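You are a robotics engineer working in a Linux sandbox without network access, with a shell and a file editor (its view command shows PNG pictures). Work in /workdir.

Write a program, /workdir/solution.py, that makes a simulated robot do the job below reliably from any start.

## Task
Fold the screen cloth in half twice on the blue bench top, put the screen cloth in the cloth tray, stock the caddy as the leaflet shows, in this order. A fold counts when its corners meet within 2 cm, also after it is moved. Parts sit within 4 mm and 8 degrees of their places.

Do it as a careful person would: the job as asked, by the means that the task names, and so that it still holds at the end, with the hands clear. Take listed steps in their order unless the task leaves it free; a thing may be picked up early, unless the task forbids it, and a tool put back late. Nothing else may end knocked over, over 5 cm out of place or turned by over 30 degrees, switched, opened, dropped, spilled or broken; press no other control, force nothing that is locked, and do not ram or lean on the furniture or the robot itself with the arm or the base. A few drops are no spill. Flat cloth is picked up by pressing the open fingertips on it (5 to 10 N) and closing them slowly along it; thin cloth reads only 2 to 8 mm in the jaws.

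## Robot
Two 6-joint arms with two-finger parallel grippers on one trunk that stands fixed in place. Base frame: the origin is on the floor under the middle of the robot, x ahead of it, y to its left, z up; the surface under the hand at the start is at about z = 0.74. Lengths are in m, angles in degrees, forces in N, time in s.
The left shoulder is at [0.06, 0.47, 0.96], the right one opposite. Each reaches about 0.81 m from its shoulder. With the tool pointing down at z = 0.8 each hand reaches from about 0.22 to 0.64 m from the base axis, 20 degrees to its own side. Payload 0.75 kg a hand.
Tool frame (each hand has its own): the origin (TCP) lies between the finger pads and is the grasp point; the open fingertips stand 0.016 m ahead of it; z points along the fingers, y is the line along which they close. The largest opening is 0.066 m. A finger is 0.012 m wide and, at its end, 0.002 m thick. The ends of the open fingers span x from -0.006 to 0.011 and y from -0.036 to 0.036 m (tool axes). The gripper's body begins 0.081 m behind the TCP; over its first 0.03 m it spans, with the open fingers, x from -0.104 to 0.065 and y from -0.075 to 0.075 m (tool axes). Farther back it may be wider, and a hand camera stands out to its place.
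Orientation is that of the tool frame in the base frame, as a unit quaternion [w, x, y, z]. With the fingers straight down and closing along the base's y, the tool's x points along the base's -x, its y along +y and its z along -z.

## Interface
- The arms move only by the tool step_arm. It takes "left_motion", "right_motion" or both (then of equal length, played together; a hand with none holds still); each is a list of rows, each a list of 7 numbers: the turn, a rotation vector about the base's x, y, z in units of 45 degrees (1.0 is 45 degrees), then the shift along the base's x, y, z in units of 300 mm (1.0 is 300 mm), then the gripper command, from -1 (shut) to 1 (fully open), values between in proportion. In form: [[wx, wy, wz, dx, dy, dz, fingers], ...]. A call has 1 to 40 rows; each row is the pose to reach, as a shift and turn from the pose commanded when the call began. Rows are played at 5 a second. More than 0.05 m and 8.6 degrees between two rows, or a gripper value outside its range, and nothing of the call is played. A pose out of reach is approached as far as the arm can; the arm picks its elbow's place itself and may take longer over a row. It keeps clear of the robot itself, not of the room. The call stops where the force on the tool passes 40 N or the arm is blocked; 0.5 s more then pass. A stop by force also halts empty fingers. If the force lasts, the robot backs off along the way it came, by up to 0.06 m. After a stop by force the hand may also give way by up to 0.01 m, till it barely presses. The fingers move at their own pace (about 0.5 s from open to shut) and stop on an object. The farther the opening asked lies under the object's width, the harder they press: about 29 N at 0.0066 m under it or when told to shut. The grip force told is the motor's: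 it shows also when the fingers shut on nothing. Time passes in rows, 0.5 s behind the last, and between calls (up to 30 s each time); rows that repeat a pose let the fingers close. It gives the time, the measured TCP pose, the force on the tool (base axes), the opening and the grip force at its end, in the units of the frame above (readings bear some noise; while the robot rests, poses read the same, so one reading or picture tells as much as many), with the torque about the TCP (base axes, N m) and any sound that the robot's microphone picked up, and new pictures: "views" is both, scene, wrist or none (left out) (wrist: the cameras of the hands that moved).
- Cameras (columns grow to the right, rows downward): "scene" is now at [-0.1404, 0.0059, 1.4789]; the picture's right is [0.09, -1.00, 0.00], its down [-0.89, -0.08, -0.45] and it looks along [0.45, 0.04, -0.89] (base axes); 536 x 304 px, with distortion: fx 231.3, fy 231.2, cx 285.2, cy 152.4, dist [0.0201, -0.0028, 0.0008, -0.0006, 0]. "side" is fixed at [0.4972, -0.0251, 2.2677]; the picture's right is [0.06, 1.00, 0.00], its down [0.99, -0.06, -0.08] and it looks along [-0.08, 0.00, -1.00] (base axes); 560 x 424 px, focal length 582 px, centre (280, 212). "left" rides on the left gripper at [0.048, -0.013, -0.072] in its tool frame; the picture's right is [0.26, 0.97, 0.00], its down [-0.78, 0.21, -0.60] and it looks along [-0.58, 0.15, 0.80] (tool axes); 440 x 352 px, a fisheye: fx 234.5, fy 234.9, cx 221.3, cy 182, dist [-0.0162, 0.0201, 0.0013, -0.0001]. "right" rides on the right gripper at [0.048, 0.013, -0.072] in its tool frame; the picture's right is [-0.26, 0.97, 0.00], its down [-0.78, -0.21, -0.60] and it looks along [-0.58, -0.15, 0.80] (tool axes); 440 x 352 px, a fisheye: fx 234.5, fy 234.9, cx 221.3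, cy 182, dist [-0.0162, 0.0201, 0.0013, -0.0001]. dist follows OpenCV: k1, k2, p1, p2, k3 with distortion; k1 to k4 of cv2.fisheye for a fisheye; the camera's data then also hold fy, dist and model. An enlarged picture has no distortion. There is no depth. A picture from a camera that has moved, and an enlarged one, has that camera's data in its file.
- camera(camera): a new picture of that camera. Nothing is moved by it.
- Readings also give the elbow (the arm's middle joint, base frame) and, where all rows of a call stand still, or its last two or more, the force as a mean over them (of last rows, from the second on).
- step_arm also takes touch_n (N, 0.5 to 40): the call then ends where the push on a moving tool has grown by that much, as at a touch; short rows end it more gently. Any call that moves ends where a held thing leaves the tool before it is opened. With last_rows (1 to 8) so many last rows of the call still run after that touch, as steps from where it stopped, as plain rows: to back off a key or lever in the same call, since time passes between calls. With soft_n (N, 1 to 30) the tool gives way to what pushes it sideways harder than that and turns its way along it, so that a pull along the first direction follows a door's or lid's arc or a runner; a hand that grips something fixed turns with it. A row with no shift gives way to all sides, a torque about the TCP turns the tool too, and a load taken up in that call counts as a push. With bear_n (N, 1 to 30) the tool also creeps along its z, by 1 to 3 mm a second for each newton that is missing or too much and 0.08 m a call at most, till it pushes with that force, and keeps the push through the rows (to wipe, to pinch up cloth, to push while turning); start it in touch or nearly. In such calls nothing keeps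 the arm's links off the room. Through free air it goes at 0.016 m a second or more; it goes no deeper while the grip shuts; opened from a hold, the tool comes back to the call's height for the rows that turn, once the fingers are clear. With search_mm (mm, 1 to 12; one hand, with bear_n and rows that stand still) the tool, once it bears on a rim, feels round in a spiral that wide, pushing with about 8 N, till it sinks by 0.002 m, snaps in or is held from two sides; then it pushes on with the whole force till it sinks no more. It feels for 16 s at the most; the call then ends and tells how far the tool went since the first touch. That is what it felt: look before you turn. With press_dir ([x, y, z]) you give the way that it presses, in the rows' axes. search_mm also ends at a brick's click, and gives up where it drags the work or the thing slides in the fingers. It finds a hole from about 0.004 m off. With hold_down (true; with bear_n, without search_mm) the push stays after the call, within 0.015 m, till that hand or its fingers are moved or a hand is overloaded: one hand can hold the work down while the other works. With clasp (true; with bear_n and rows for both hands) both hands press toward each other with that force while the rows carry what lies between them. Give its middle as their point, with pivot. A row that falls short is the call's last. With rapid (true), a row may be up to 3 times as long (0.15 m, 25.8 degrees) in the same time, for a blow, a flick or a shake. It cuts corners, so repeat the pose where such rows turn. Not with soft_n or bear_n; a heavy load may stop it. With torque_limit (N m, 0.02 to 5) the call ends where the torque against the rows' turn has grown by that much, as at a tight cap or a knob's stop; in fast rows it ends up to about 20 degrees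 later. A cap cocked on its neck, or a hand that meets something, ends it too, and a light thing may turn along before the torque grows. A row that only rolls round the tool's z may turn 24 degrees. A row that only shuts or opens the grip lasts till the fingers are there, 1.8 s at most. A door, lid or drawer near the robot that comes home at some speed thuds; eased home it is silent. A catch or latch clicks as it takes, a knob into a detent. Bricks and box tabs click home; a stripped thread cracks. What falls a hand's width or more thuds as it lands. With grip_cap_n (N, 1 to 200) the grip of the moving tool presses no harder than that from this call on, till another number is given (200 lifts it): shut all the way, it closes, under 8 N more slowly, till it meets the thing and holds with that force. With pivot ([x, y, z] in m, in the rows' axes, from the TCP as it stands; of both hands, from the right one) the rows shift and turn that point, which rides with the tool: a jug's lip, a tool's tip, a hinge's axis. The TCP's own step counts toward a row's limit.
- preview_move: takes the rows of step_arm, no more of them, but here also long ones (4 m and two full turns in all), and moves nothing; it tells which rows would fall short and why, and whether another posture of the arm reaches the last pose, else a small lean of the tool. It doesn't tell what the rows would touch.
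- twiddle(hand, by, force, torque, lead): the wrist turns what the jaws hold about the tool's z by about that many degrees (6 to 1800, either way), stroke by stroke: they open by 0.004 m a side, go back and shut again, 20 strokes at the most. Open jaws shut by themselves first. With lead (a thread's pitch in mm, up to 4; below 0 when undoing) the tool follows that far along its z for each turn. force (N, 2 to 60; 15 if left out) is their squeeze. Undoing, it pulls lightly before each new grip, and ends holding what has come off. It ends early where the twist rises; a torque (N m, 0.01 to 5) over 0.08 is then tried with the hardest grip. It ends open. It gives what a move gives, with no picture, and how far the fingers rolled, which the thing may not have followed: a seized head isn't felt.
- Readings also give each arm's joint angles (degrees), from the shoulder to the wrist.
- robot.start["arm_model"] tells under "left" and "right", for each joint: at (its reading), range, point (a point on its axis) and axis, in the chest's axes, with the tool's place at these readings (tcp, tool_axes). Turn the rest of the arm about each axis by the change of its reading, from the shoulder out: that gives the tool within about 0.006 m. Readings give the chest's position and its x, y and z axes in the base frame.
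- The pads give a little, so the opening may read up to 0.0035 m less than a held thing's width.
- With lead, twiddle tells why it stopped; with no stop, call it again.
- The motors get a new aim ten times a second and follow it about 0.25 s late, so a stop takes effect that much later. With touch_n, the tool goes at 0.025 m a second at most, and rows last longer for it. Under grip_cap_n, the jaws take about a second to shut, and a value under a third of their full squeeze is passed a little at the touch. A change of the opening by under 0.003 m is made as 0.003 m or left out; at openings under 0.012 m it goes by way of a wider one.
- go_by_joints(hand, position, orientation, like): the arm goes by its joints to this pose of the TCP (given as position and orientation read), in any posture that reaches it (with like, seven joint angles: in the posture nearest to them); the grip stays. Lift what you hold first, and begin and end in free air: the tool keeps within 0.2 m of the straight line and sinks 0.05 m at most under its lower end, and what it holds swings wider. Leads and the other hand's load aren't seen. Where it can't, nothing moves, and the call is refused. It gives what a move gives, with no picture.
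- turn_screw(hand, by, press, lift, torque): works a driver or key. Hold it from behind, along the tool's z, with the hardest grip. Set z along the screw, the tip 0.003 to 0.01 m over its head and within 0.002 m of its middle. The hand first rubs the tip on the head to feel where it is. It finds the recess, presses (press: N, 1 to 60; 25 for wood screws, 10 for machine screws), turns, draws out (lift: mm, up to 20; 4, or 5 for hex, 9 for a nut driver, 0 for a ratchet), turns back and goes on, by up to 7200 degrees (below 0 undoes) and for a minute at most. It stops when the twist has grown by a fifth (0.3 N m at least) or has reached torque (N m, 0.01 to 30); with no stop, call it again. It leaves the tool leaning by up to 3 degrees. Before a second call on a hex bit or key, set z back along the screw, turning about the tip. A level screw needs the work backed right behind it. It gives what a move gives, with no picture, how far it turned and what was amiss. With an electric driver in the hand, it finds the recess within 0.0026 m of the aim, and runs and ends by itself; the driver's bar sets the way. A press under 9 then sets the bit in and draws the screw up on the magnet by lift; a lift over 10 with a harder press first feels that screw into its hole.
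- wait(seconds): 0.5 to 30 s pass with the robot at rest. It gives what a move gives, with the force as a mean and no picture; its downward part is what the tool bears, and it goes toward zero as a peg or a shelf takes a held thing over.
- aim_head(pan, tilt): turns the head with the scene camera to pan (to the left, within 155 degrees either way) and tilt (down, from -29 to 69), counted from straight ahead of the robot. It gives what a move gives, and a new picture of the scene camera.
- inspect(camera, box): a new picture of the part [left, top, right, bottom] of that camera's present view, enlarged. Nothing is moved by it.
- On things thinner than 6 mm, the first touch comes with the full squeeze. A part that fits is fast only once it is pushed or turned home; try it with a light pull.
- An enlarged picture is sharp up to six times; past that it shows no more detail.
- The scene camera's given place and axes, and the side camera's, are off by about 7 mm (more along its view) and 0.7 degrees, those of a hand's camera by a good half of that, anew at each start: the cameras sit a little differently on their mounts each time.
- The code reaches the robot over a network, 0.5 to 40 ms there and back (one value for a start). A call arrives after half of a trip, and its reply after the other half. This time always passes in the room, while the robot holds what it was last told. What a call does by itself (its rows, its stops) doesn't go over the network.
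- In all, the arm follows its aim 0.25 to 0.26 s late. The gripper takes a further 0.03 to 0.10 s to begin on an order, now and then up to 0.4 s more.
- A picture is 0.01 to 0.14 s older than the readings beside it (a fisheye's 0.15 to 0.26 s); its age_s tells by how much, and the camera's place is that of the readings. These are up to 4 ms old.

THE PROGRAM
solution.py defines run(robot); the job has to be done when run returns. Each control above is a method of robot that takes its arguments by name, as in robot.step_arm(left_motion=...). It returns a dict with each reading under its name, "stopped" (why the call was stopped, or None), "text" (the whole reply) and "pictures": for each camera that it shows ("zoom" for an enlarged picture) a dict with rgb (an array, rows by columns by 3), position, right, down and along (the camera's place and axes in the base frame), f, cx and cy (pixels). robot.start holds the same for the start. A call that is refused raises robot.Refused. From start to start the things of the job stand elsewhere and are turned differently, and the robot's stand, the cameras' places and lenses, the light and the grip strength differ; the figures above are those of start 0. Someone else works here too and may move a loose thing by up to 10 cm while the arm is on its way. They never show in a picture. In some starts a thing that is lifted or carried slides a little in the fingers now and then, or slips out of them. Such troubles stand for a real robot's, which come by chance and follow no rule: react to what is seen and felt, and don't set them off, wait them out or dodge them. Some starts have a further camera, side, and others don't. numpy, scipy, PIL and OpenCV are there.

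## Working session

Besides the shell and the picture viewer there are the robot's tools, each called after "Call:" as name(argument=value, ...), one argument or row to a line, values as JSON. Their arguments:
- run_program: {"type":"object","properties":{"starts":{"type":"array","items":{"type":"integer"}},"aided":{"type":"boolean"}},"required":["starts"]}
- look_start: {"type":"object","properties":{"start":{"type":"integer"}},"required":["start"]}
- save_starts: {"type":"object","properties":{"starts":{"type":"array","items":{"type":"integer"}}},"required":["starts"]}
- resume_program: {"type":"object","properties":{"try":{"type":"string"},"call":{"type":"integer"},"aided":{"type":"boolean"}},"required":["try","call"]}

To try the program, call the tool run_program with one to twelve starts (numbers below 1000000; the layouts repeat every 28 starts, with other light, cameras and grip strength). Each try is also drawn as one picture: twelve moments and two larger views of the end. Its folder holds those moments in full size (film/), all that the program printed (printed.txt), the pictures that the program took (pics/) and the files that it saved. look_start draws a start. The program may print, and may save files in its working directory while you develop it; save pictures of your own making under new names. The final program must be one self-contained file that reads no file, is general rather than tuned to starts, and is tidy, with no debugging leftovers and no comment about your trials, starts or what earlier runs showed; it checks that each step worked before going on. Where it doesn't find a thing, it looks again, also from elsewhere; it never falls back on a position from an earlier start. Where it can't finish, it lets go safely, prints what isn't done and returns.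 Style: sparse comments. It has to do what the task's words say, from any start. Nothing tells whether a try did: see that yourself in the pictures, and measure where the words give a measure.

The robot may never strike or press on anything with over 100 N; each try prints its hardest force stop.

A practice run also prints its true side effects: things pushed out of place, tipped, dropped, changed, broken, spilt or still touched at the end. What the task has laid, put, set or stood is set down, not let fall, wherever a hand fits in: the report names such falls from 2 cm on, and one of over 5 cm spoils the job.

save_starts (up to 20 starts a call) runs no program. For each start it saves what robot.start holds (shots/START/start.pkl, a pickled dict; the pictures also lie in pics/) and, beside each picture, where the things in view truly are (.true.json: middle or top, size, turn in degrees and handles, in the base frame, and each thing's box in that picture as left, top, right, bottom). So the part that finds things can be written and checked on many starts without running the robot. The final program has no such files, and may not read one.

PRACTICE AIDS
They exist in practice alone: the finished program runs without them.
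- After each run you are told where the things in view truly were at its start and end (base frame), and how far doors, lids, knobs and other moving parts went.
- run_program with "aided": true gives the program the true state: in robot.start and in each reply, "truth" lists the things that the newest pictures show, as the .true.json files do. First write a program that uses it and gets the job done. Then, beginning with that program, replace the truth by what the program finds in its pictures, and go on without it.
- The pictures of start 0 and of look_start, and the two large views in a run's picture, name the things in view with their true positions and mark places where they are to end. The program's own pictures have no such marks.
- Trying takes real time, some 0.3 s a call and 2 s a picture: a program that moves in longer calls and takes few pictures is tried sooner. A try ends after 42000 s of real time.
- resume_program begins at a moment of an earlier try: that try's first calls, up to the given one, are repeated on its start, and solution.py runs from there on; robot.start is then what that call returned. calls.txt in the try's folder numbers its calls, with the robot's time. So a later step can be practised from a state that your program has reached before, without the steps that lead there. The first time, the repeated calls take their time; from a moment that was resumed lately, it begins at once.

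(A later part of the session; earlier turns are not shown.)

View /workdir/v/a.png

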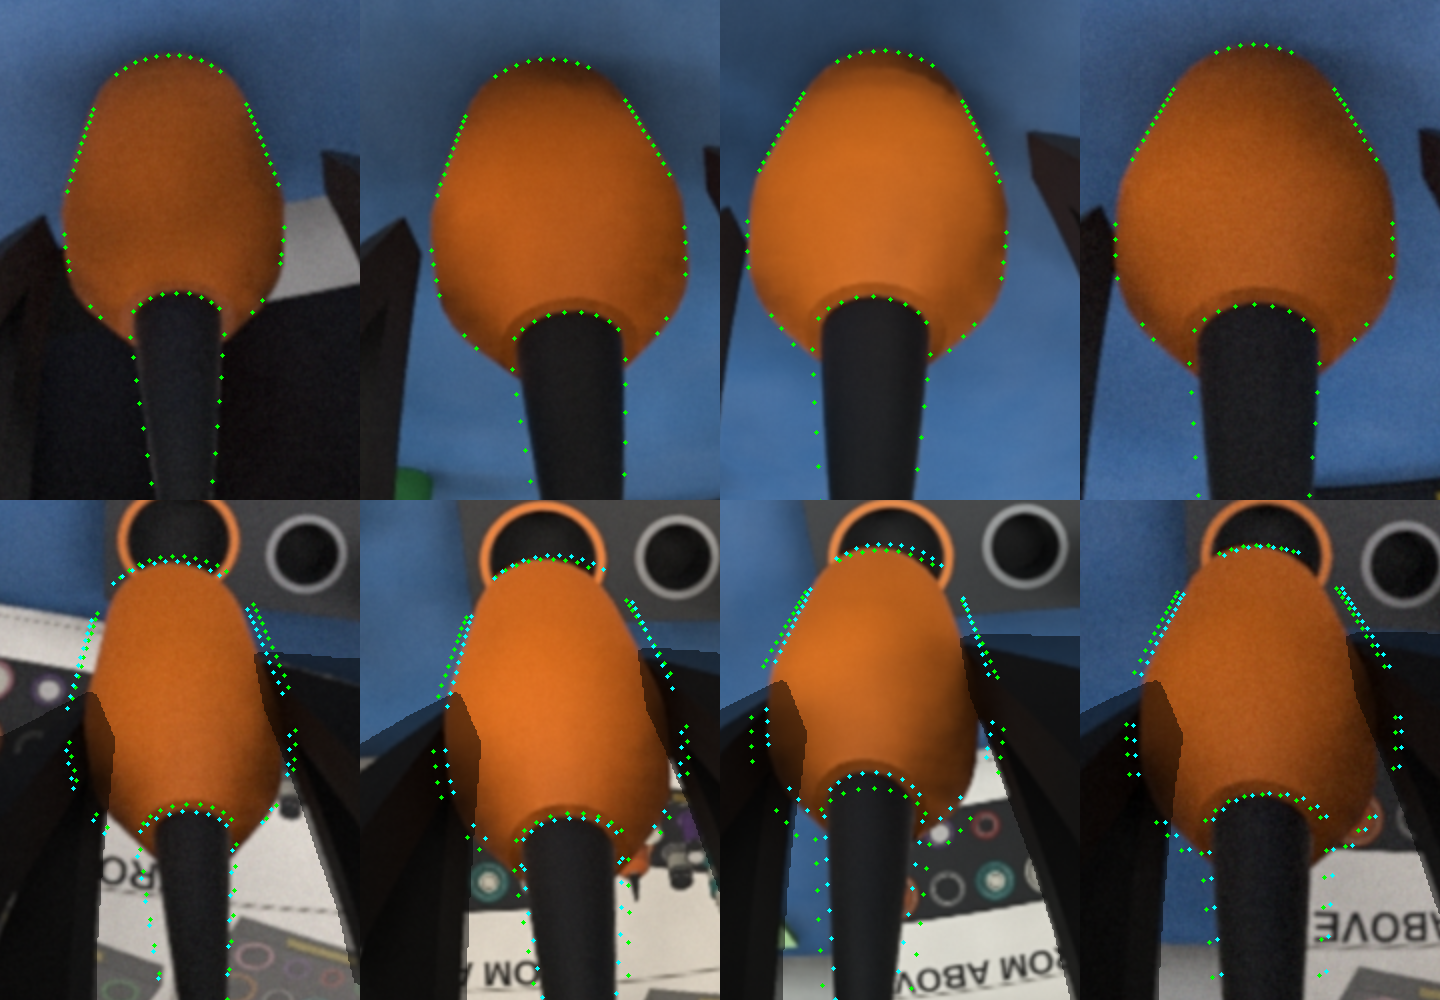

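```bash
cd /workdir && wc -l src/*.py && cat src/a_base.py src/b_rig.py
```

```text
  170 src/a_base.py
  284 src/b_rig.py
   53 src/c_room.py
  119 src/c_see.py
  250 src/c_things.py
  173 src/d_bench.py
  218 src/e_parts.py
  473 src/f_cloth.py
   51 src/g_run.py
 1791 total
"""Fold the screen cloth twice, lay it in its tray and stock the cleaning caddy."""
import cv2
import numpy as np
from scipy.ndimage import gaussian_filter1d
from scipy.optimize import least_squares
from scipy.spatial import cKDTree
from scipy.spatial.transform import Rotation

HANDS = ("left", "right")
BENCH = 0.74
CLOTH_Z = BENCH + 0.001
CLOTH_SIDE = 0.30
TIP = 0.016
PAD_X = 0.003
FULL_GAP = 0.066
STIFFNESS = 1300
UP = np.array([0.0, 0.0, 1.0])


class Failed(Exception):
    pass


def norm(v):
    return np.linalg.norm(v, axis=-1)


def unit(v):
    v = np.asarray(v, float)
    return v / (norm(v)[..., None] + 1e-12)


def left_of(v):
    return np.stack([-v[..., 1], v[..., 0]], -1)


def cross2(a, b):
    return a[..., 0] * b[..., 1] - a[..., 1] * b[..., 0]


def bearing(v):
    return np.degrees(np.arctan2(v[..., 1], v[..., 0]))


def toward(degrees):
    return np.stack([np.cos(np.radians(degrees)), np.sin(np.radians(degrees))], -1)


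def wrap(degrees):
    return (degrees + 180) % 360 - 180


def at(xy, z):
    xy = np.asarray(xy, float)[..., :2]
    return np.concatenate([xy, np.broadcast_to(z, xy.shape[:-1])[..., None]], -1)


def turn(v):
    return cv2.Rodrigues(np.asarray(v, float))[0]


def turn_of(R):
    return Rotation.from_matrix(R).as_rotvec()


def axes(pose):
    """A pose is x, y, z, heading of the tool's -x, tilt of the fingers toward it, roll."""
    h, t, r = np.radians(pose[3:6])
    return turn([0, 0, h]) @ turn([0, -t, 0]) @ turn([r, 0, 0]) @ np.diag([-1.0, 1.0, -1.0])


def pose_of(p, R):
    h, t, r = Rotation.from_matrix(R @ np.diag([-1.0, 1.0, -1.0])).as_euler("ZYX", degrees=True)
    return np.array([*p, h, -t, r])


def raised(pose, by):
    return np.asarray(pose, float) + [0, 0, by, 0, 0, 0]


def rigid_fit(a, b):
    """Angle in degrees and shift that lay the plane points a on b."""
    a0, b0 = a - a.mean(0), b - b.mean(0)
    angle = np.degrees(np.arctan2(cross2(a0, b0).sum(), (a0 * b0).sum()))
    return angle, b.mean(0) - spun(a.mean(0), angle)


def spun(xy, degrees):
    xy, way = np.asarray(xy), toward(degrees)
    return xy[..., :1] * way + xy[..., 1:] * left_of(way)


class View:
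    """A picture with its lens; p and R are the camera's calibrated place and axes."""

    def __init__(self, picture, owner):
        self.owner = owner
        self.rgb = np.asarray(picture["rgb"], np.float32)
        self.f = np.array([picture["f"], picture.get("fy", picture["f"])])
        self.centre = np.array([picture["cx"], picture["cy"]])
        self.lens, self.dist = picture.get("model"), picture.get("dist")
        R = Rotation.from_matrix(np.array([picture[k] for k in ("right", "down", "along")]).T).as_matrix()
        self.given = self.p, self.R = np.array(picture["position"], float), R
        self.size = np.array(self.rgb.shape[1::-1])
        self.likeness = {}

    def bend(self, d):
        x, y, z = d[..., 0], d[..., 1], d[..., 2]
        if self.lens == "fisheye":
            r = np.hypot(x, y) + 1e-12
            t = np.arctan2(r, z)
            return d[..., :2] * (t * np.polyval([*self.dist[::-1], 1], t * t) / r)[..., None]
        z = np.maximum(z, 1e-3)
        a, b = x / z, y / z
        if self.dist is None:
            return np.stack([a, b], -1)
        k1, k2, p1, p2, k3 = self.dist
        r2 = np.minimum(a * a + b * b, 4)
        m = 1 + r2 * (k1 + r2 * (k2 + r2 * k3))
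        return np.stack([a * m + 2 * p1 * a * b + p2 * (r2 + 2 * a * a),
                         b * m + 2 * p2 * a * b + p1 * (r2 + 2 * b * b)], -1)

    def pixel(self, points):
        return self.centre + self.f * self.bend((np.asarray(points) - self.p) @ self.R)

    def rays(self, pixels):
        want = (np.asarray(pixels, float) - self.centre) / self.f
        guess = want.copy()
        for _ in range(8):
            if self.lens == "fisheye":
                t = norm(guess)[..., None] + 1e-12
                d = np.concatenate([guess / t * np.sin(t), np.cos(t)], -1)
            else:
                d = at(guess, 1.0)
            guess += want - self.bend(d)
        return unit(d)

    def ground(self, pixels, z):
        return meet_level(self.p, self.R, self.rays(pixels), z)

    def shows(self, pixels, margin=2):
        return ((pixels >= margin) & (pixels < self.size - 1 - margin)).all(-1)


def meet_level(p, R, rays, z):
    d = rays @ R.T
    return p[:2] + d[..., :2] * ((z - p[2]) / np.minimum(d[..., 2], -1e-3))[..., None]


def sample(image, pixels, outside=0.0):
    flat = np.asarray(pixels, np.float32).reshape(-1, 2)
    n = len(flat)
    grid = np.concatenate([flat, np.zeros((1024 - n % 1024, 2), np.float32)]).reshape(-1, 1024, 2)
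    out = cv2.remap(image, grid, None, cv2.INTER_LINEAR, borderValue=(outside,) * 4)
    return out.reshape((-1,) + image.shape[2:])[:n].reshape(pixels.shape[:-1] + image.shape[2:])


def blur(image, sigma):
    return cv2.GaussianBlur(np.asarray(image, np.float32), (0, 0), sigma)


def disc(radius):
    return cv2.getStructuringElement(cv2.MORPH_ELLIPSE, (2 * radius + 1,) * 2)


def grown(mask, radius):
    change = cv2.dilate if radius > 0 else cv2.erode
    return change(mask.astype(np.uint8), disc(abs(radius))) > 0


class Arm:
    JOINTS = [0, 1, 3, 4, 5, 6]
    REACH = 0.592
    SAG = np.radians([0, -3.0, -1.27, -2.0, -0.95, 0])
    STICK = np.radians([[0.18, 0.33, 0.21, 0.16, 0.23, 0.21], [0, 1.82, 0.84, 0, 0, 0]])

    def __init__(self, start, hand):
        model, chest = start["arm_model"][hand], np.array(start["chest position"])
        self.home = np.radians(model["at"])[self.JOINTS]
        self.range = np.radians(model["range"])[self.JOINTS] + [0.025, -0.025]
        self.points = np.array(model["point"])[self.JOINTS] + chest
        self.dirs = unit(np.array(model["axis"])[self.JOINTS])
        self.tcp = np.array(model["tcp"]) + chest
        self.tool = Rotation.from_matrix(np.array(model["tool_axes"]).T).as_matrix()
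        self.shoulder = self.points[1].copy()
        self.hand_length = norm(self.tcp - self.points[4])
        self.aim, self.doubt = None, 0.0
        self.order = float(np.clip(start[hand + "_finger_gap"], 0, FULL_GAP))

    def chain(self, q):
        R, t, points, dirs = np.eye(3), np.zeros(3), [], []
        for point, axis, angle in zip(self.points, self.dirs, q - self.home):
            points.append(R @ point + t)
            dirs.append(R @ axis)
            Q = turn(dirs[-1] * angle)
            R, t = Q @ R, Q @ (t - points[-1]) + points[-1]
        return R @ self.tcp + t, R @ self.tool, np.array(points), np.array(dirs)

    def forward(self, q):
        return self.chain(q)[:2]

    def inverse(self, p, R, q, reach=REACH + 0.012):
        wrist = p - R[:, 2] * self.hand_length - self.points[1]
        p = p - unit(wrist) * max(0.0, norm(wrist) - reach)
        for _ in range(40):
            here, now, points, dirs = self.chain(q)
            miss = np.r_[p - here, turn_of(R @ now.T)]
            if np.abs(miss).max() < 2e-5:
                break
            J = np.c_[np.cross(dirs, here - points), dirs].T
            step = np.linalg.solve(J.T @ J + 1e-6 * np.eye(6), J.T @ miss)
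            q = q + step / max(1.0, np.abs(step).max() / 0.3)
        return q

    def band(self, q):
        """A joint rests while its aim leads it by its sag, give or take its friction; both grow with the lever."""
        tcp, _, points, dirs = self.chain(q)
        lever = (np.cross(UP, np.array([tcp, points[4], points[4], tcp, tcp, tcp]) - points) * dirs).sum(1)
        return self.SAG * lever, self.STICK[0] + self.STICK[1] * np.abs(lever)

    def aimed(self, q):
        return self.inverse(*self.aim, q)

    def guess_aim(self, q, sagged):
        self.aim, self.doubt = self.forward(q + sagged * self.band(q)[0]), 4.0

    def learn_aim(self, q, expected):
        """Corrects the reckoned aim by how far the joints are from where they should have come to rest."""
        limit = np.radians(0.4 + self.doubt)
        gain = self.doubt / (self.doubt + 1)
        self.aim = self.forward(self.aimed(q) + gain * np.clip(q - expected, -limit, limit))
        self.doubt = gain + 0.03

    def stretch(self, pose):
        return norm(pose[:3] - axes(pose)[:, 2] * self.hand_length - self.shoulder)

    def outward(self, xy):
        return bearing(np.asarray(xy)[..., :2] - self.shoulder[:2])

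    def unwound(self, pose):
        """The same pose, its heading counted the way that the wrist can roll to it."""
        pose = np.array(pose, float)
        out = self.outward(pose)
        pose[3] = out + wrap(pose[3] - out)
        return pose


class Calibration:
    """Errors of the scene camera, the joints and the hand cameras, fitted to all that was seen."""
    SPAN = {"scene": slice(0, 6), "left": slice(6, 21), "right": slice(21, 36)}
    HAND_SPREAD = np.r_[[0.005] * 3, np.radians([0.4] * 3 + [1.5, 1, 1, 3, 3, 2]), [0.008] * 3]
    SPREAD = np.r_[[0.009] * 3, np.radians([0.7] * 3), HAND_SPREAD, HAND_SPREAD]

    def __init__(self, arms):
        self.arms, self.x, self.terms = arms, np.zeros(36), []

    def joint_error(self, hand, x=None):
        x = (self.x if x is None else x)[self.SPAN[hand]]
        arm = self.arms[hand]
        return x[6:12], x[12:] + arm.tcp - arm.forward(arm.home + x[6:12])[0]

    def carried(self, hand, q, p, R, x=None):
        """Where something truly is that the readings at joints q put at p, R."""
        offset, shift = self.joint_error(hand, x)
        (a, A), (b, B) = self.arms[hand].forward(q), self.arms[hand].forward(q + offset)
        return B @ A.T @ (p - a) + b + shift, B @ A.T @ R

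    def mounted(self, view, x):
        (p, R), error = view.given, x[self.SPAN[view.owner]]
        return p + R @ error[:3], R @ turn(error[3:6])

    def camera(self, view, x):
        p, R = self.mounted(view, x)
        return (p, R) if view.owner == "scene" else self.carried(view.owner, view.q, p, R, x)

    def place(self, view):
        view.p, view.R = self.camera(view, self.x)
        if view.owner != "scene":
            view.tool = self.carried(view.owner, view.q, *view.read_tool)
        return view

    def add_tips(self, view, tips, pixels):
        p, R = view.read_tool
        points, rays = p + tips @ R.T, view.rays(pixels)

        def miss(x):
            c, C = self.mounted(view, x)
            return np.cross(unit((points - c) @ C), rays)[:, :2].ravel() / 0.004
        self.terms.append(((view.owner,), miss))

    def add_shared(self, view, pixels, scene, scene_pixels, z, spread, across=None):
        """Points on a level that both views show; with across, only that direction is known."""
        rays, scene_rays = view.rays(pixels), scene.rays(scene_pixels)

        def miss(x):
            d = meet_level(*self.camera(view, x), rays, z) - meet_level(*self.camera(scene, x), scene_rays, z)
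            return (d.ravel() if across is None else (d * across).sum(1)) / spread
        self.terms.append(((view.owner, "scene"), miss))

    def solve(self, rounds=4):
        for _ in range(rounds):
            H, g = np.eye(36), self.x / self.SPREAD
            for owners, miss in self.terms:
                r = miss(self.x)
                J = np.zeros((len(r), 36))
                for i in np.concatenate([np.arange(36)[self.SPAN[o]] for o in owners]):
                    x = self.x.copy()
                    x[i] += 1e-3 * self.SPREAD[i]
                    J[:, i] = (miss(x) - r) / 1e-3
                w = 1 / (1 + (r / 1.5) ** 2)
                H, g = H + J.T @ (J * w[:, None]), g + J.T @ (r * w)
            self.x = self.x - np.linalg.solve(H, g) * self.SPREAD
        for hand, arm in self.arms.items():
            arm.shoulder = arm.points[1] + self.joint_error(hand)[1]


class Rig:
    """The robot in calibrated poses, with the sag and friction of its joints made up for."""

    def __init__(self, robot):
        self.robot, self.reading = robot, dict(robot.start)
        self.arms = {hand: Arm(robot.start, hand) for hand in HANDS}
        self.calibration = Calibration(self.arms)
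        self.whole, self.head = View(robot.start["pictures"]["scene"], "scene"), None
        for hand, arm in self.arms.items():
            arm.guess_aim(self.joints(hand), 0.8)

    def take(self, reply):
        self.reading.update(reply)
        return reply

    def read_tool(self, hand):
        w, x, y, z = self.reading[hand + "_orientation"]
        return np.array(self.reading[hand + "_position"]), Rotation.from_quat([x, y, z, w]).as_matrix()

    def joints(self, hand):
        rough = np.radians(self.reading[hand + "_joint angles"])[Arm.JOINTS]
        return self.arms[hand].inverse(*self.read_tool(hand), rough)

    def pose(self, hand):
        true = self.calibration.carried(hand, self.joints(hand), *self.read_tool(hand))
        return self.arms[hand].unwound(pose_of(*true))

    def gap(self, hand):
        return self.reading[hand + "_finger_gap"]

    def aim_head(self, pan, tilt):
        if self.head != (pan, tilt):
            self.head = pan, tilt
            self.whole = View(self.take(self.robot.aim_head(pan=pan, tilt=tilt))["pictures"]["scene"], "scene")

    def scene(self):
        self.whole = View(self.robot.camera(camera="scene")["pictures"]["scene"], "scene")
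        return self.calibration.place(self.whole)

    def zoom(self, points):
        """An enlarged scene picture that holds these points."""
        pixels = self.calibration.place(self.whole).pixel(np.reshape(points, (-1, 3)))
        size = self.whole.size
        half = size / 2 * np.clip(((np.ptp(pixels, axis=0) + 6) / size).max(), 1 / 6, 1)
        middle = np.clip((pixels.min(0) + pixels.max(0)) / 2, half, size - half)
        box = [int(v) for v in np.r_[middle - half, middle + half]]
        return self.calibration.place(View(self.robot.inspect(camera="scene", box=box)["pictures"]["zoom"], "scene"))

    def wrist(self, hand, box=None):
        if box is None:
            view = View(self.robot.camera(camera=hand)["pictures"][hand], hand)
        else:
            view = View(self.robot.inspect(camera=hand, box=[int(v) for v in box])["pictures"]["zoom"], hand)
        view.q, view.read_tool, view.gap = self.joints(hand), self.read_tool(hand), self.gap(hand)
        return self.calibration.place(view)

    def send(self, steps, **options):
        """Plays rows of turn (radians), shift and opening, keeping track of the aims; False if they were cut short."""
        motions = {hand + "_motion": np.c_[rows[:, :3] / (np.pi / 4), rows[:, 3:6] / 0.3,
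                                           np.clip(2 * rows[:, 6] / FULL_GAP - 1, -1, 1)].tolist() for hand, rows in steps.items()}
        reply = self.take(self.robot.step_arm(**motions, **options))
        short = "approached as far as" in reply["text"]
        for hand, arm in self.arms.items():
            if hand in steps:
                last = steps[hand][-1]
                arm.aim, arm.order = (arm.aim[0] + last[3:6], turn(last[:3]) @ arm.aim[1]), last[6]
            if reply["stopped"] or short and hand in steps:
                arm.guess_aim(self.joints(hand), 0 if reply["stopped"] else 1)
        return not (reply["stopped"] or short)

    def move(self, paths, gaps=None, pace=0.03, rest=1, **options):
        """Leads each hand through its poses, all in step; False if the way was cut short."""
        paths = {h: np.array([self.pose(h)] + [self.arms[h].unwound(p) for p in np.reshape(path, (-1, 6))])
                 for h, path in paths.items()}
        spans = np.max([[norm(np.diff(p[:, :3], axis=0)), norm(np.diff(p[:, 3:], axis=0)) * 0.005] for p in paths.values()], axis=0)
        counts = (np.maximum(spans[0] / pace, spans[1] / 0.0275)).astype(int) + 1
        marks = np.concatenate([k + np.linspace(0, 1, n + 1)[1:] for k, n in enumerate(counts)])
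        ease = [0.45, 0.13] if spans[:, -1].max() / counts[-1] > 0.009 else []
        marks = np.r_[marks[:-1], marks[-1] - np.array(ease + [0] * (rest + 1)) / counts[-1]]
        for hand, gap in (gaps or {}).items():
            self.arms[hand].order = gap
        for part in np.array_split(marks, (len(marks) + 39) // 40):
            steps, expected = {}, {}
            for hand, path in paths.items():
                poses = np.array([np.interp(part, np.arange(len(path)), column) for column in path.T]).T
                steps[hand], expected[hand] = self.rows(hand, poses)
            if not self.send(steps, **options):
                return False
        for hand, q in expected.items():
            self.arms[hand].learn_aim(self.joints(hand), q)
        return True

    def rows(self, hand, poses):
        """Rows that bring the hand to these poses, and the joint angles that they should end in."""
        arm, q, rows = self.arms[hand], self.joints(hand), []
        offset, shift = self.calibration.joint_error(hand)
        sag, friction = arm.band(q)
        lead, expected, step = arm.aimed(q) - q - sag, q, np.zeros(6)
        for pose in poses:
            q_next = np.clip(arm.inverse(pose[:3] - shift, axes(pose), q + offset, Arm.REACH + 0.003) - offset, *arm.range.T)
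            sag, friction = arm.band(q_next)
            lead, q = np.clip(lead + 30 * (q_next - q), -friction, friction), q_next
            expected = np.clip(expected, q + lead - friction, q + lead + friction)
            p, R = arm.forward(q + sag + lead)
            change = np.r_[turn_of(R @ arm.aim[1].T @ turn(step[:3]).T), p - arm.aim[0] - step[3:]]
            change /= max(1.0, norm(change[:3]) / np.radians(8.4), norm(change[3:]) / 0.049)
            step = np.r_[turn_of(turn(change[:3]) @ turn(step[:3])), step[3:] + change[3:]]
            rows.append([*step, arm.order])
        return np.array(rows), expected

    def push(self, steps, **options):
        """Plain rows of turn (degrees), shift and opening, which keep whatever the hand bears on."""
        return self.send({hand: np.reshape(rows, (-1, 7)) * np.r_[[np.pi / 180] * 3, [1] * 4] for hand, rows in steps.items()}, **options)

    def press(self, goals, force):
        """Lowers hands that are on their way down till they bear on what lies under them; True if all do.

        The push comes from the shoulder alone, so that the fingers do not creep.
        """
        free = {hand: np.clip(self.reading[hand + "_force"][2], 2, 7) for hand in goals}
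        for _ in range(12):
            steps = {}
            for hand, goal in goals.items():
                pose, load = self.pose(hand), self.reading[hand + "_force"][2] - free[hand]
                if load < force - 1.5:
                    fall, lever = np.clip(pose[2] - goal[2], 0, 0.006) * (load < 2), pose[:3] - self.arms[hand].shoulder
                    swing = np.cross(UP, lever) / (lever[:2] @ lever[:2]) * min((force - load) / STIFFNESS * 0.8, 0.006 - fall)
                    level = np.clip(np.degrees(turn_of(axes(goal) @ axes(pose).T)) * [0.5, 0.5, 0], -0.5, 0.5)
                    steps[hand] = [*level + np.degrees(swing), *np.cross(swing, lever) - fall * UP, self.arms[hand].order]
            if not steps or not self.push(steps):
                return not steps
        return False

    def grip(self, gaps, rows=1, rest=0, **options):
        steps = {hand: np.r_[np.linspace(self.arms[hand].order, gap, rows + 1)[1:], [gap] * rest] for hand, gap in gaps.items()}
        return self.send({hand: np.c_[np.zeros((len(step), 6)), step] for hand, step in steps.items()}, **options)
```

```bash
cd /workdir && cat src/e_parts.py src/g_run.py
```

```text
TRAVEL = BENCH + 0.148
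GRIP = 20
TILTS, HEADINGS = np.meshgrid(np.arange(-15, 46, 5.0), np.arange(-160, 161, 10.0), indexing="ij")


def holding(part, foot, heading, tilt):
    return np.r_[foot + UP * part.hold - axes([0, 0, 0, heading, tilt, 0])[:, 0] * PAD_X, heading, tilt, 0]


def postures(bench, part, foot, play):
    """For each tilt, the best pose for holding a standing part, and its merit: its clearance, less tolls."""
    arm = bench.rig.arms["right"]
    angles = np.c_[arm.outward(foot) + HEADINGS.ravel(), -TILTS.ravel()]
    R = Rotation.from_euler("ZY", angles, degrees=True).as_matrix() * [-1, 1, -1]
    tcp = foot + UP * part.hold - R[..., 0] * PAD_X
    points = tcp[:, None] + hand_points("right", part.opening(play)) @ R.transpose(0, 2, 1)
    room = np.full(len(R), 0.012)
    for solid in bench.solids([part]) + [Solid((0, 0), BENCH, (9, 9)), Solid(arm.shoulder, 1.1, radius=0.1)]:
        if solid.distance(at(foot, BENCH)) < 0.16:
            room = np.minimum(room, solid.distance(points).min(1))
    toll = np.zeros(len(R))
    for lift in (0, 0.11):
        wrist = tcp + UP * lift - R[..., 2] * arm.hand_length - arm.shoulder
        out = unit(wrist[:, :2])
        droop = np.arctan2(wrist[:, 2], norm(wrist[:, :2])) - np.arccos(np.minimum(norm(wrist) / 0.605, 1))
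        forward = (R[:, :2, 2] * out).sum(1)
        straight, bent_up = forward * np.cos(droop) + R[:, 2, 2] * np.sin(droop), R[:, 2, 2] * np.cos(droop) - forward * np.sin(droop)
        toll = np.max([toll, norm(wrist) - Arm.REACH + 0.004, 0.17 - norm(wrist[:, :2]), 0.3 * (straight - 0.94), 0.1 * (bent_up + 0.1)], axis=0)
    merit = (room - 2 * toll).reshape(TILTS.shape) - 3e-6 * TILTS ** 2 - 1.2e-7 * HEADINGS ** 2
    return [holding(part, foot, arm.outward(foot) + HEADINGS[0, k], tilt) for k, tilt in zip(merit.argmax(1), TILTS[:, 0])], merit.max(1)


def travel(rig, goal, height, gaps=None):
    """Leads the right hand straight up to a height, and along it till it is over a pose."""
    go(rig, {"right": [raised(pose, max(0, height - pose[2])) for pose in (rig.pose("right"), goal)]}, gaps, rest=2)


def release(rig, gap):
    rig.grip({"right": gap}, rows=2, rest=1, grip_cap_n=200)
    pose = rig.pose("right")
    go(rig, {"right": raised(pose, max(0.005, TRAVEL - pose[2]))}, pace=0.015, rest=2)


def free_spot(bench, part, near, needed=None):
    """A place to stand a part, near a point and clear of the needed points."""
    spots = block([max(bench.edge + 0.04, 0.27), -0.56, BENCH], [0.58, -0.05, BENCH], 0.015)
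    room = [solid.distance(spots) for solid in bench.solids([part])] + [np.full(len(spots), 0.07)]
    if needed is not None:
        room.append(cKDTree(needed[needed[:, 2] < BENCH + part.height + 0.02, :2]).query(spots[:, :2])[0] - 0.01)
    return spots[(np.min(room, axis=0) - 0.03 * norm(spots - near)).argmax()]


class Errand:
    """Taking a part somewhere with the right hand; once it is held, foot and axis place it in the tool's frame."""

    def __init__(self, bench, part):
        self.rig, self.bench, self.part = bench.rig, bench, part
        self.foot = self.axis = self.row = None
        self.rows_tried, self.suspicious = [], True

    def holds(self):
        return self.foot is not None and self.rig.gap("right") > 0.6 * self.part.opening(0)

    def look(self):
        if not self.holds():
            raise Failed(f"the {self.part.name} slipped out of the hand")
        return self.rig.wrist("right")

    def pick(self, goal):
        rig, part = self.rig, self.part
        if part not in self.bench.parts:
            raise Failed(f"the {part.name} is not to be seen standing")
        near = self.bench.parts[part]
        (poses, here), (_, there) = postures(self.bench, part, near, 0.018), postures(self.bench, part, goal, 0.008)
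        tried = sum(0.005 * (np.abs(np.arange(len(here)) - row) < 2) for row in self.rows_tried)
        self.row = (np.minimum(here, there) + 0.3 * (here + there) - tried).argmax()
        self.rows_tried.append(self.row)
        pose = poses[self.row]
        note("---", part.name, pose[3:5], here[self.row] * 1000, there[self.row] * 1000)
        travel(rig, pose, TRAVEL, {"right": part.opening(0.018)})
        view = rig.wrist("right")
        starts = [find_standing(part, [view], near[:2] - 0.02, near[:2] + 0.02)[0], *near + at(block([-0.005] * 2 + [0], [0.005] * 2 + [0], 0.005), 0)]
        foot, share = max((fit_standing(part, view, start) for start in starts), key=lambda fit: fit[1])
        foot = at(foot, BENCH)
        note("stand", part, (foot - near) * 1000, share, part.evidence([view], foot))
        if share < 0.15 or part.evidence([view], foot) < 0.35:
            raise Failed(f"the {part.name} does not stay in its place")
        if self.suspicious and self.bench.is_disturbed(view):
            self.suspicious = False
            raise Failed(f"the things round the {part.name} do not stay in place")
        pose = holding(part, foot, *pose[3:5])
        go(rig, {"right": [raised(pose, TRAVEL - pose[2] - 0.008), pose]}, pace=0.014)
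        foot, share = fit_standing(part, rig.wrist("right"), foot)
        pose = holding(part, foot, *pose[3:5])
        note("down", part, (pose - rig.pose("right"))[:3] * 1000, share)
        if share < 0.2:
            raise Failed(f"the {part.name} is not between the fingers")
        if norm(pose[:3] - rig.pose("right")[:3]) > 0.002:
            go(rig, {"right": pose}, pace=0.004)
        pose = rig.pose("right")
        self.foot, self.axis = (foot - pose[:3]) @ axes(pose) * [1, 0, 1], unit(axes(pose)[2] * [1, 0, 1])
        rig.grip({"right": 0.0}, rows=3, rest=2, grip_cap_n=GRIP)
        note("gap", rig.gap("right") * 1000, rig.reading["right_grip_force"])
        del self.bench.parts[part]

    def seen(self, view, slide=0.0, swing=0.0, above=-1.0):
        """The held part's foot and axis by its edges, and the share of them found; the search may begin slid and swung."""
        p, R = view.tool
        axis = turn([0, np.radians(swing), 0]) @ self.axis
        foot = self.foot + self.axis * self.part.hold - axis * (self.part.hold + slide)
        foot, axis, share = fit_part(self.part, view, p + R @ foot, R @ axis, R.T * [[0.002], [0.001], [0.0015]],
                                     R.T[:2] * np.radians([[1.0], [2.0]]), (0.004, 0.002, 0.0012), above)
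        return (foot - p) @ R, axis @ R, share

    def has_slid(self, view):
        foot = self.seen(view, above=0.02)[0]
        note("slid", self.part, (foot - self.foot) * 1000)
        return norm(foot - self.foot) > 0.003

    def bring(self, goal):
        """Carries the part over a point and sees how it sits in the hand; gives the pose to leave it in, and the picture."""
        poses, merits = postures(self.bench, self.part, goal, 0.008)
        if merits[self.row] < -0.006:
            raise Failed(f"there is no room to leave the {self.part.name}")
        travel(self.rig, poses[self.row], BENCH + 0.125 + self.part.hold)
        view = self.look()
        fits = [self.seen(view, slide, swing) for slide in (0, 0.005, 0.01) for swing in (0, -6, 6)]
        best = max(fits, key=lambda fit: fit[2] + 0.1 * (fit is fits[0]))
        note("held", self.part, (best[0] - self.foot) * 1000, np.degrees(view.tool[1] @ best[1])[:2], " ".join("%.0f" % (100 * f[2]) for f in fits))
        self.foot, self.axis, _ = best
        return poses[self.row], view

    def upright(self, foot, like):
        """The pose, near another, in which the held part stands upright on a point."""
        R = axes(like)
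        lean = np.cross(R @ self.axis, UP)
        R = turn(lean * np.clip(2 - np.radians(3) / (norm(lean) + 1e-9), 0, 1)) @ R
        return pose_of(foot - R @ self.foot, R)

    def see_hole(self, view, reaches):
        """The middle of the part's ring; None if the caddy is not in its place."""
        holes, shares = fit_caddy(view, self.bench.caddy, reaches)
        note("rings", shares * 100)
        if np.sort(shares)[-2] < 0.2 and shares[PARTS.index(self.part)] < 0.45:
            return None
        angle, shift = rigid_fit(np.array([part.hole for part in PARTS]), holes[:, :2])
        self.bench.caddy = np.r_[shift, angle]
        return holes[PARTS.index(self.part)]

    def enter(self, hole, like):
        """Lines the part up and dips it into its hole; gives the pose reached, or None if something was amiss."""
        rig = self.rig
        go(rig, {"right": [self.upright(hole + UP * height, like) for height in (max(0.03, rig.pose("right")[2] - like[2] - 0.045), 0.01)]}, pace=0.015)
        for height in (0.007, 0.006, None):
            view = self.look()
            hole = self.see_hole(view, (0.004, 0.002, 0.0015))
            if hole is None or self.has_slid(view):
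                return None
            off = view.tool[0] + view.tool[1] @ self.foot - hole
            note("over", self.part, off * 1000)
            if norm(off[:2]) < 0.001 or height is None:
                break
            go(rig, {"right": self.upright(hole + UP * height, like)}, pace=0.015)
        pose = self.upright(hole - UP * 0.006, like)
        arrived = rig.move({"right": pose}, pace=0.004) and rig.pose("right")[2] < pose[2] + 0.0025
        note("in", self.part, (rig.pose("right") - pose)[:3] * 1000, rig.reading["right_force"])
        return pose if arrived and not self.has_slid(self.look()) else None

    def insert(self):
        rig, bench, part = self.rig, self.bench, self.part
        self.pick(bench.hole(part))
        for _ in range(5):
            like, view = self.bring(bench.hole(part))
            hole = self.see_hole(view, (0.008, 0.004, 0.002, 0.0015))
            pose = None if hole is None else self.enter(hole, like)
            if hole is None:
                bench.survey(part)
            elif pose is not None:
                go(rig, {"right": raised(pose, -0.0165)}, pace=0.006)
                note("seat", part, (rig.pose("right") - raised(pose, -0.0165))[:3] * 1000, rig.reading["right_force"])
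                self.foot = None
                release(rig, part.opening(0.008))
                view = rig.wrist("right")
                self.see_hole(view, (0.004, 0.002, 0.0015))
                note("left", part, part.evidence([view], bench.hole(part)))
                if part.evidence([view], bench.hole(part)) < 0.18:
                    raise Failed(f"the {part.name} does not sit in its hole")
                return bench.seated.append(part)
        raise Failed(f"the {part.name} does not go into its hole")

    def set_down(self, spot):
        pose = self.upright(spot, self.bring(spot)[0])
        go(self.rig, {"right": [raised(pose, 0.03), raised(pose, 0.006)]}, pace=0.015)
        self.rig.press({"right": pose}, 3)
        self.foot, self.bench.parts[self.part] = None, spot
        release(self.rig, self.part.opening(0.012))

    def set_aside(self, needed):
        spot = free_spot(self.bench, self.part, self.bench.parts.get(self.part, PARK["right"][:3]), needed)
        self.pick(spot)
        self.set_down(spot)

    def persist(self, work, *details):
        """Does the work; where it goes wrong, the hand is freed and it begins again with a new look."""
        for last in (False, False, False, True):
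            try:
                return work(self, *details)
            except Failed as trouble:
                note("trouble", self.part, trouble)
                if self.holds():
                    self.set_down(free_spot(self.bench, self.part, self.rig.pose("right")[:3]))
                self.foot = None
                release(self.rig, self.part.opening(0.018))
                if last:
                    raise trouble
                self.bench.survey()


def let_go(rig):
    """Lowers what the hands still hold till it rests, opens them and takes them away."""
    for hand in HANDS:
        if rig.arms[hand].order < 0.005 < 5 * rig.gap(hand):
            pose = rig.pose(hand)
            rig.move({hand: raised(pose, min(0, BENCH + 0.03 - pose[2]))}, pace=0.005, touch_n=8)
    rig.grip({hand: max(0.03, min(FULL_GAP, rig.gap(hand) + 0.01)) for hand in HANDS}, rows=3, rest=1, grip_cap_n=200)
    for hand in HANDS:
        pose = rig.pose(hand)
        rig.move({hand: [raised(pose, max(0, BENCH + 0.21 - pose[2])), PARK[hand]]})


def do_cloth(rig, bench, undone):
    line, span, frame = take_cloth(rig, bench)
    lay_strip(rig, line, span, frame)
    corner = fold_strip(rig, frame)
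    note("cloth", frame, "f2")
    flatten(rig, frame, 0.0, corner - [0.007, 0.004], 0.018)
    corner, overhang, _ = even_up(rig, frame, 0.0, corner)
    note("save", "packet", bench, frame, corner, overhang)
    undone.pop(0)
    frame = lay_in_tray(rig, bench, frame, corner)
    note("save", "tray", bench, frame)
    even_up(rig, frame, TRAY_FLOOR, np.array([0.074, 0.068]), 0.6 * overhang)
    park(rig, "left")
    undone.pop(0)


def run(robot):
    rig = Rig(robot)
    bench = Bench(rig)
    undone = ["folding the cloth", "putting it in the tray"] + ["stocking the " + part.name for part in PARTS]
    try:
        park(rig, *HANDS)
        for hand, side in (("right", -1), ("left", 1)):
            calibrate(rig, hand, side)
        bench.see_tray()
        bench.survey()
        park(rig, "right")
        do_cloth(rig, bench, undone)
        bench.survey()
        for part in PARTS:
            Errand(bench, part).persist(Errand.insert)
            undone.pop(0)
        park(rig, "right")
    except (Failed, robot.Refused) as trouble:
        note("FAILED", trouble)
        print(f"Stopped: {trouble}. Not done: {', '.join(undone)}.")
        let_go(rig)
```

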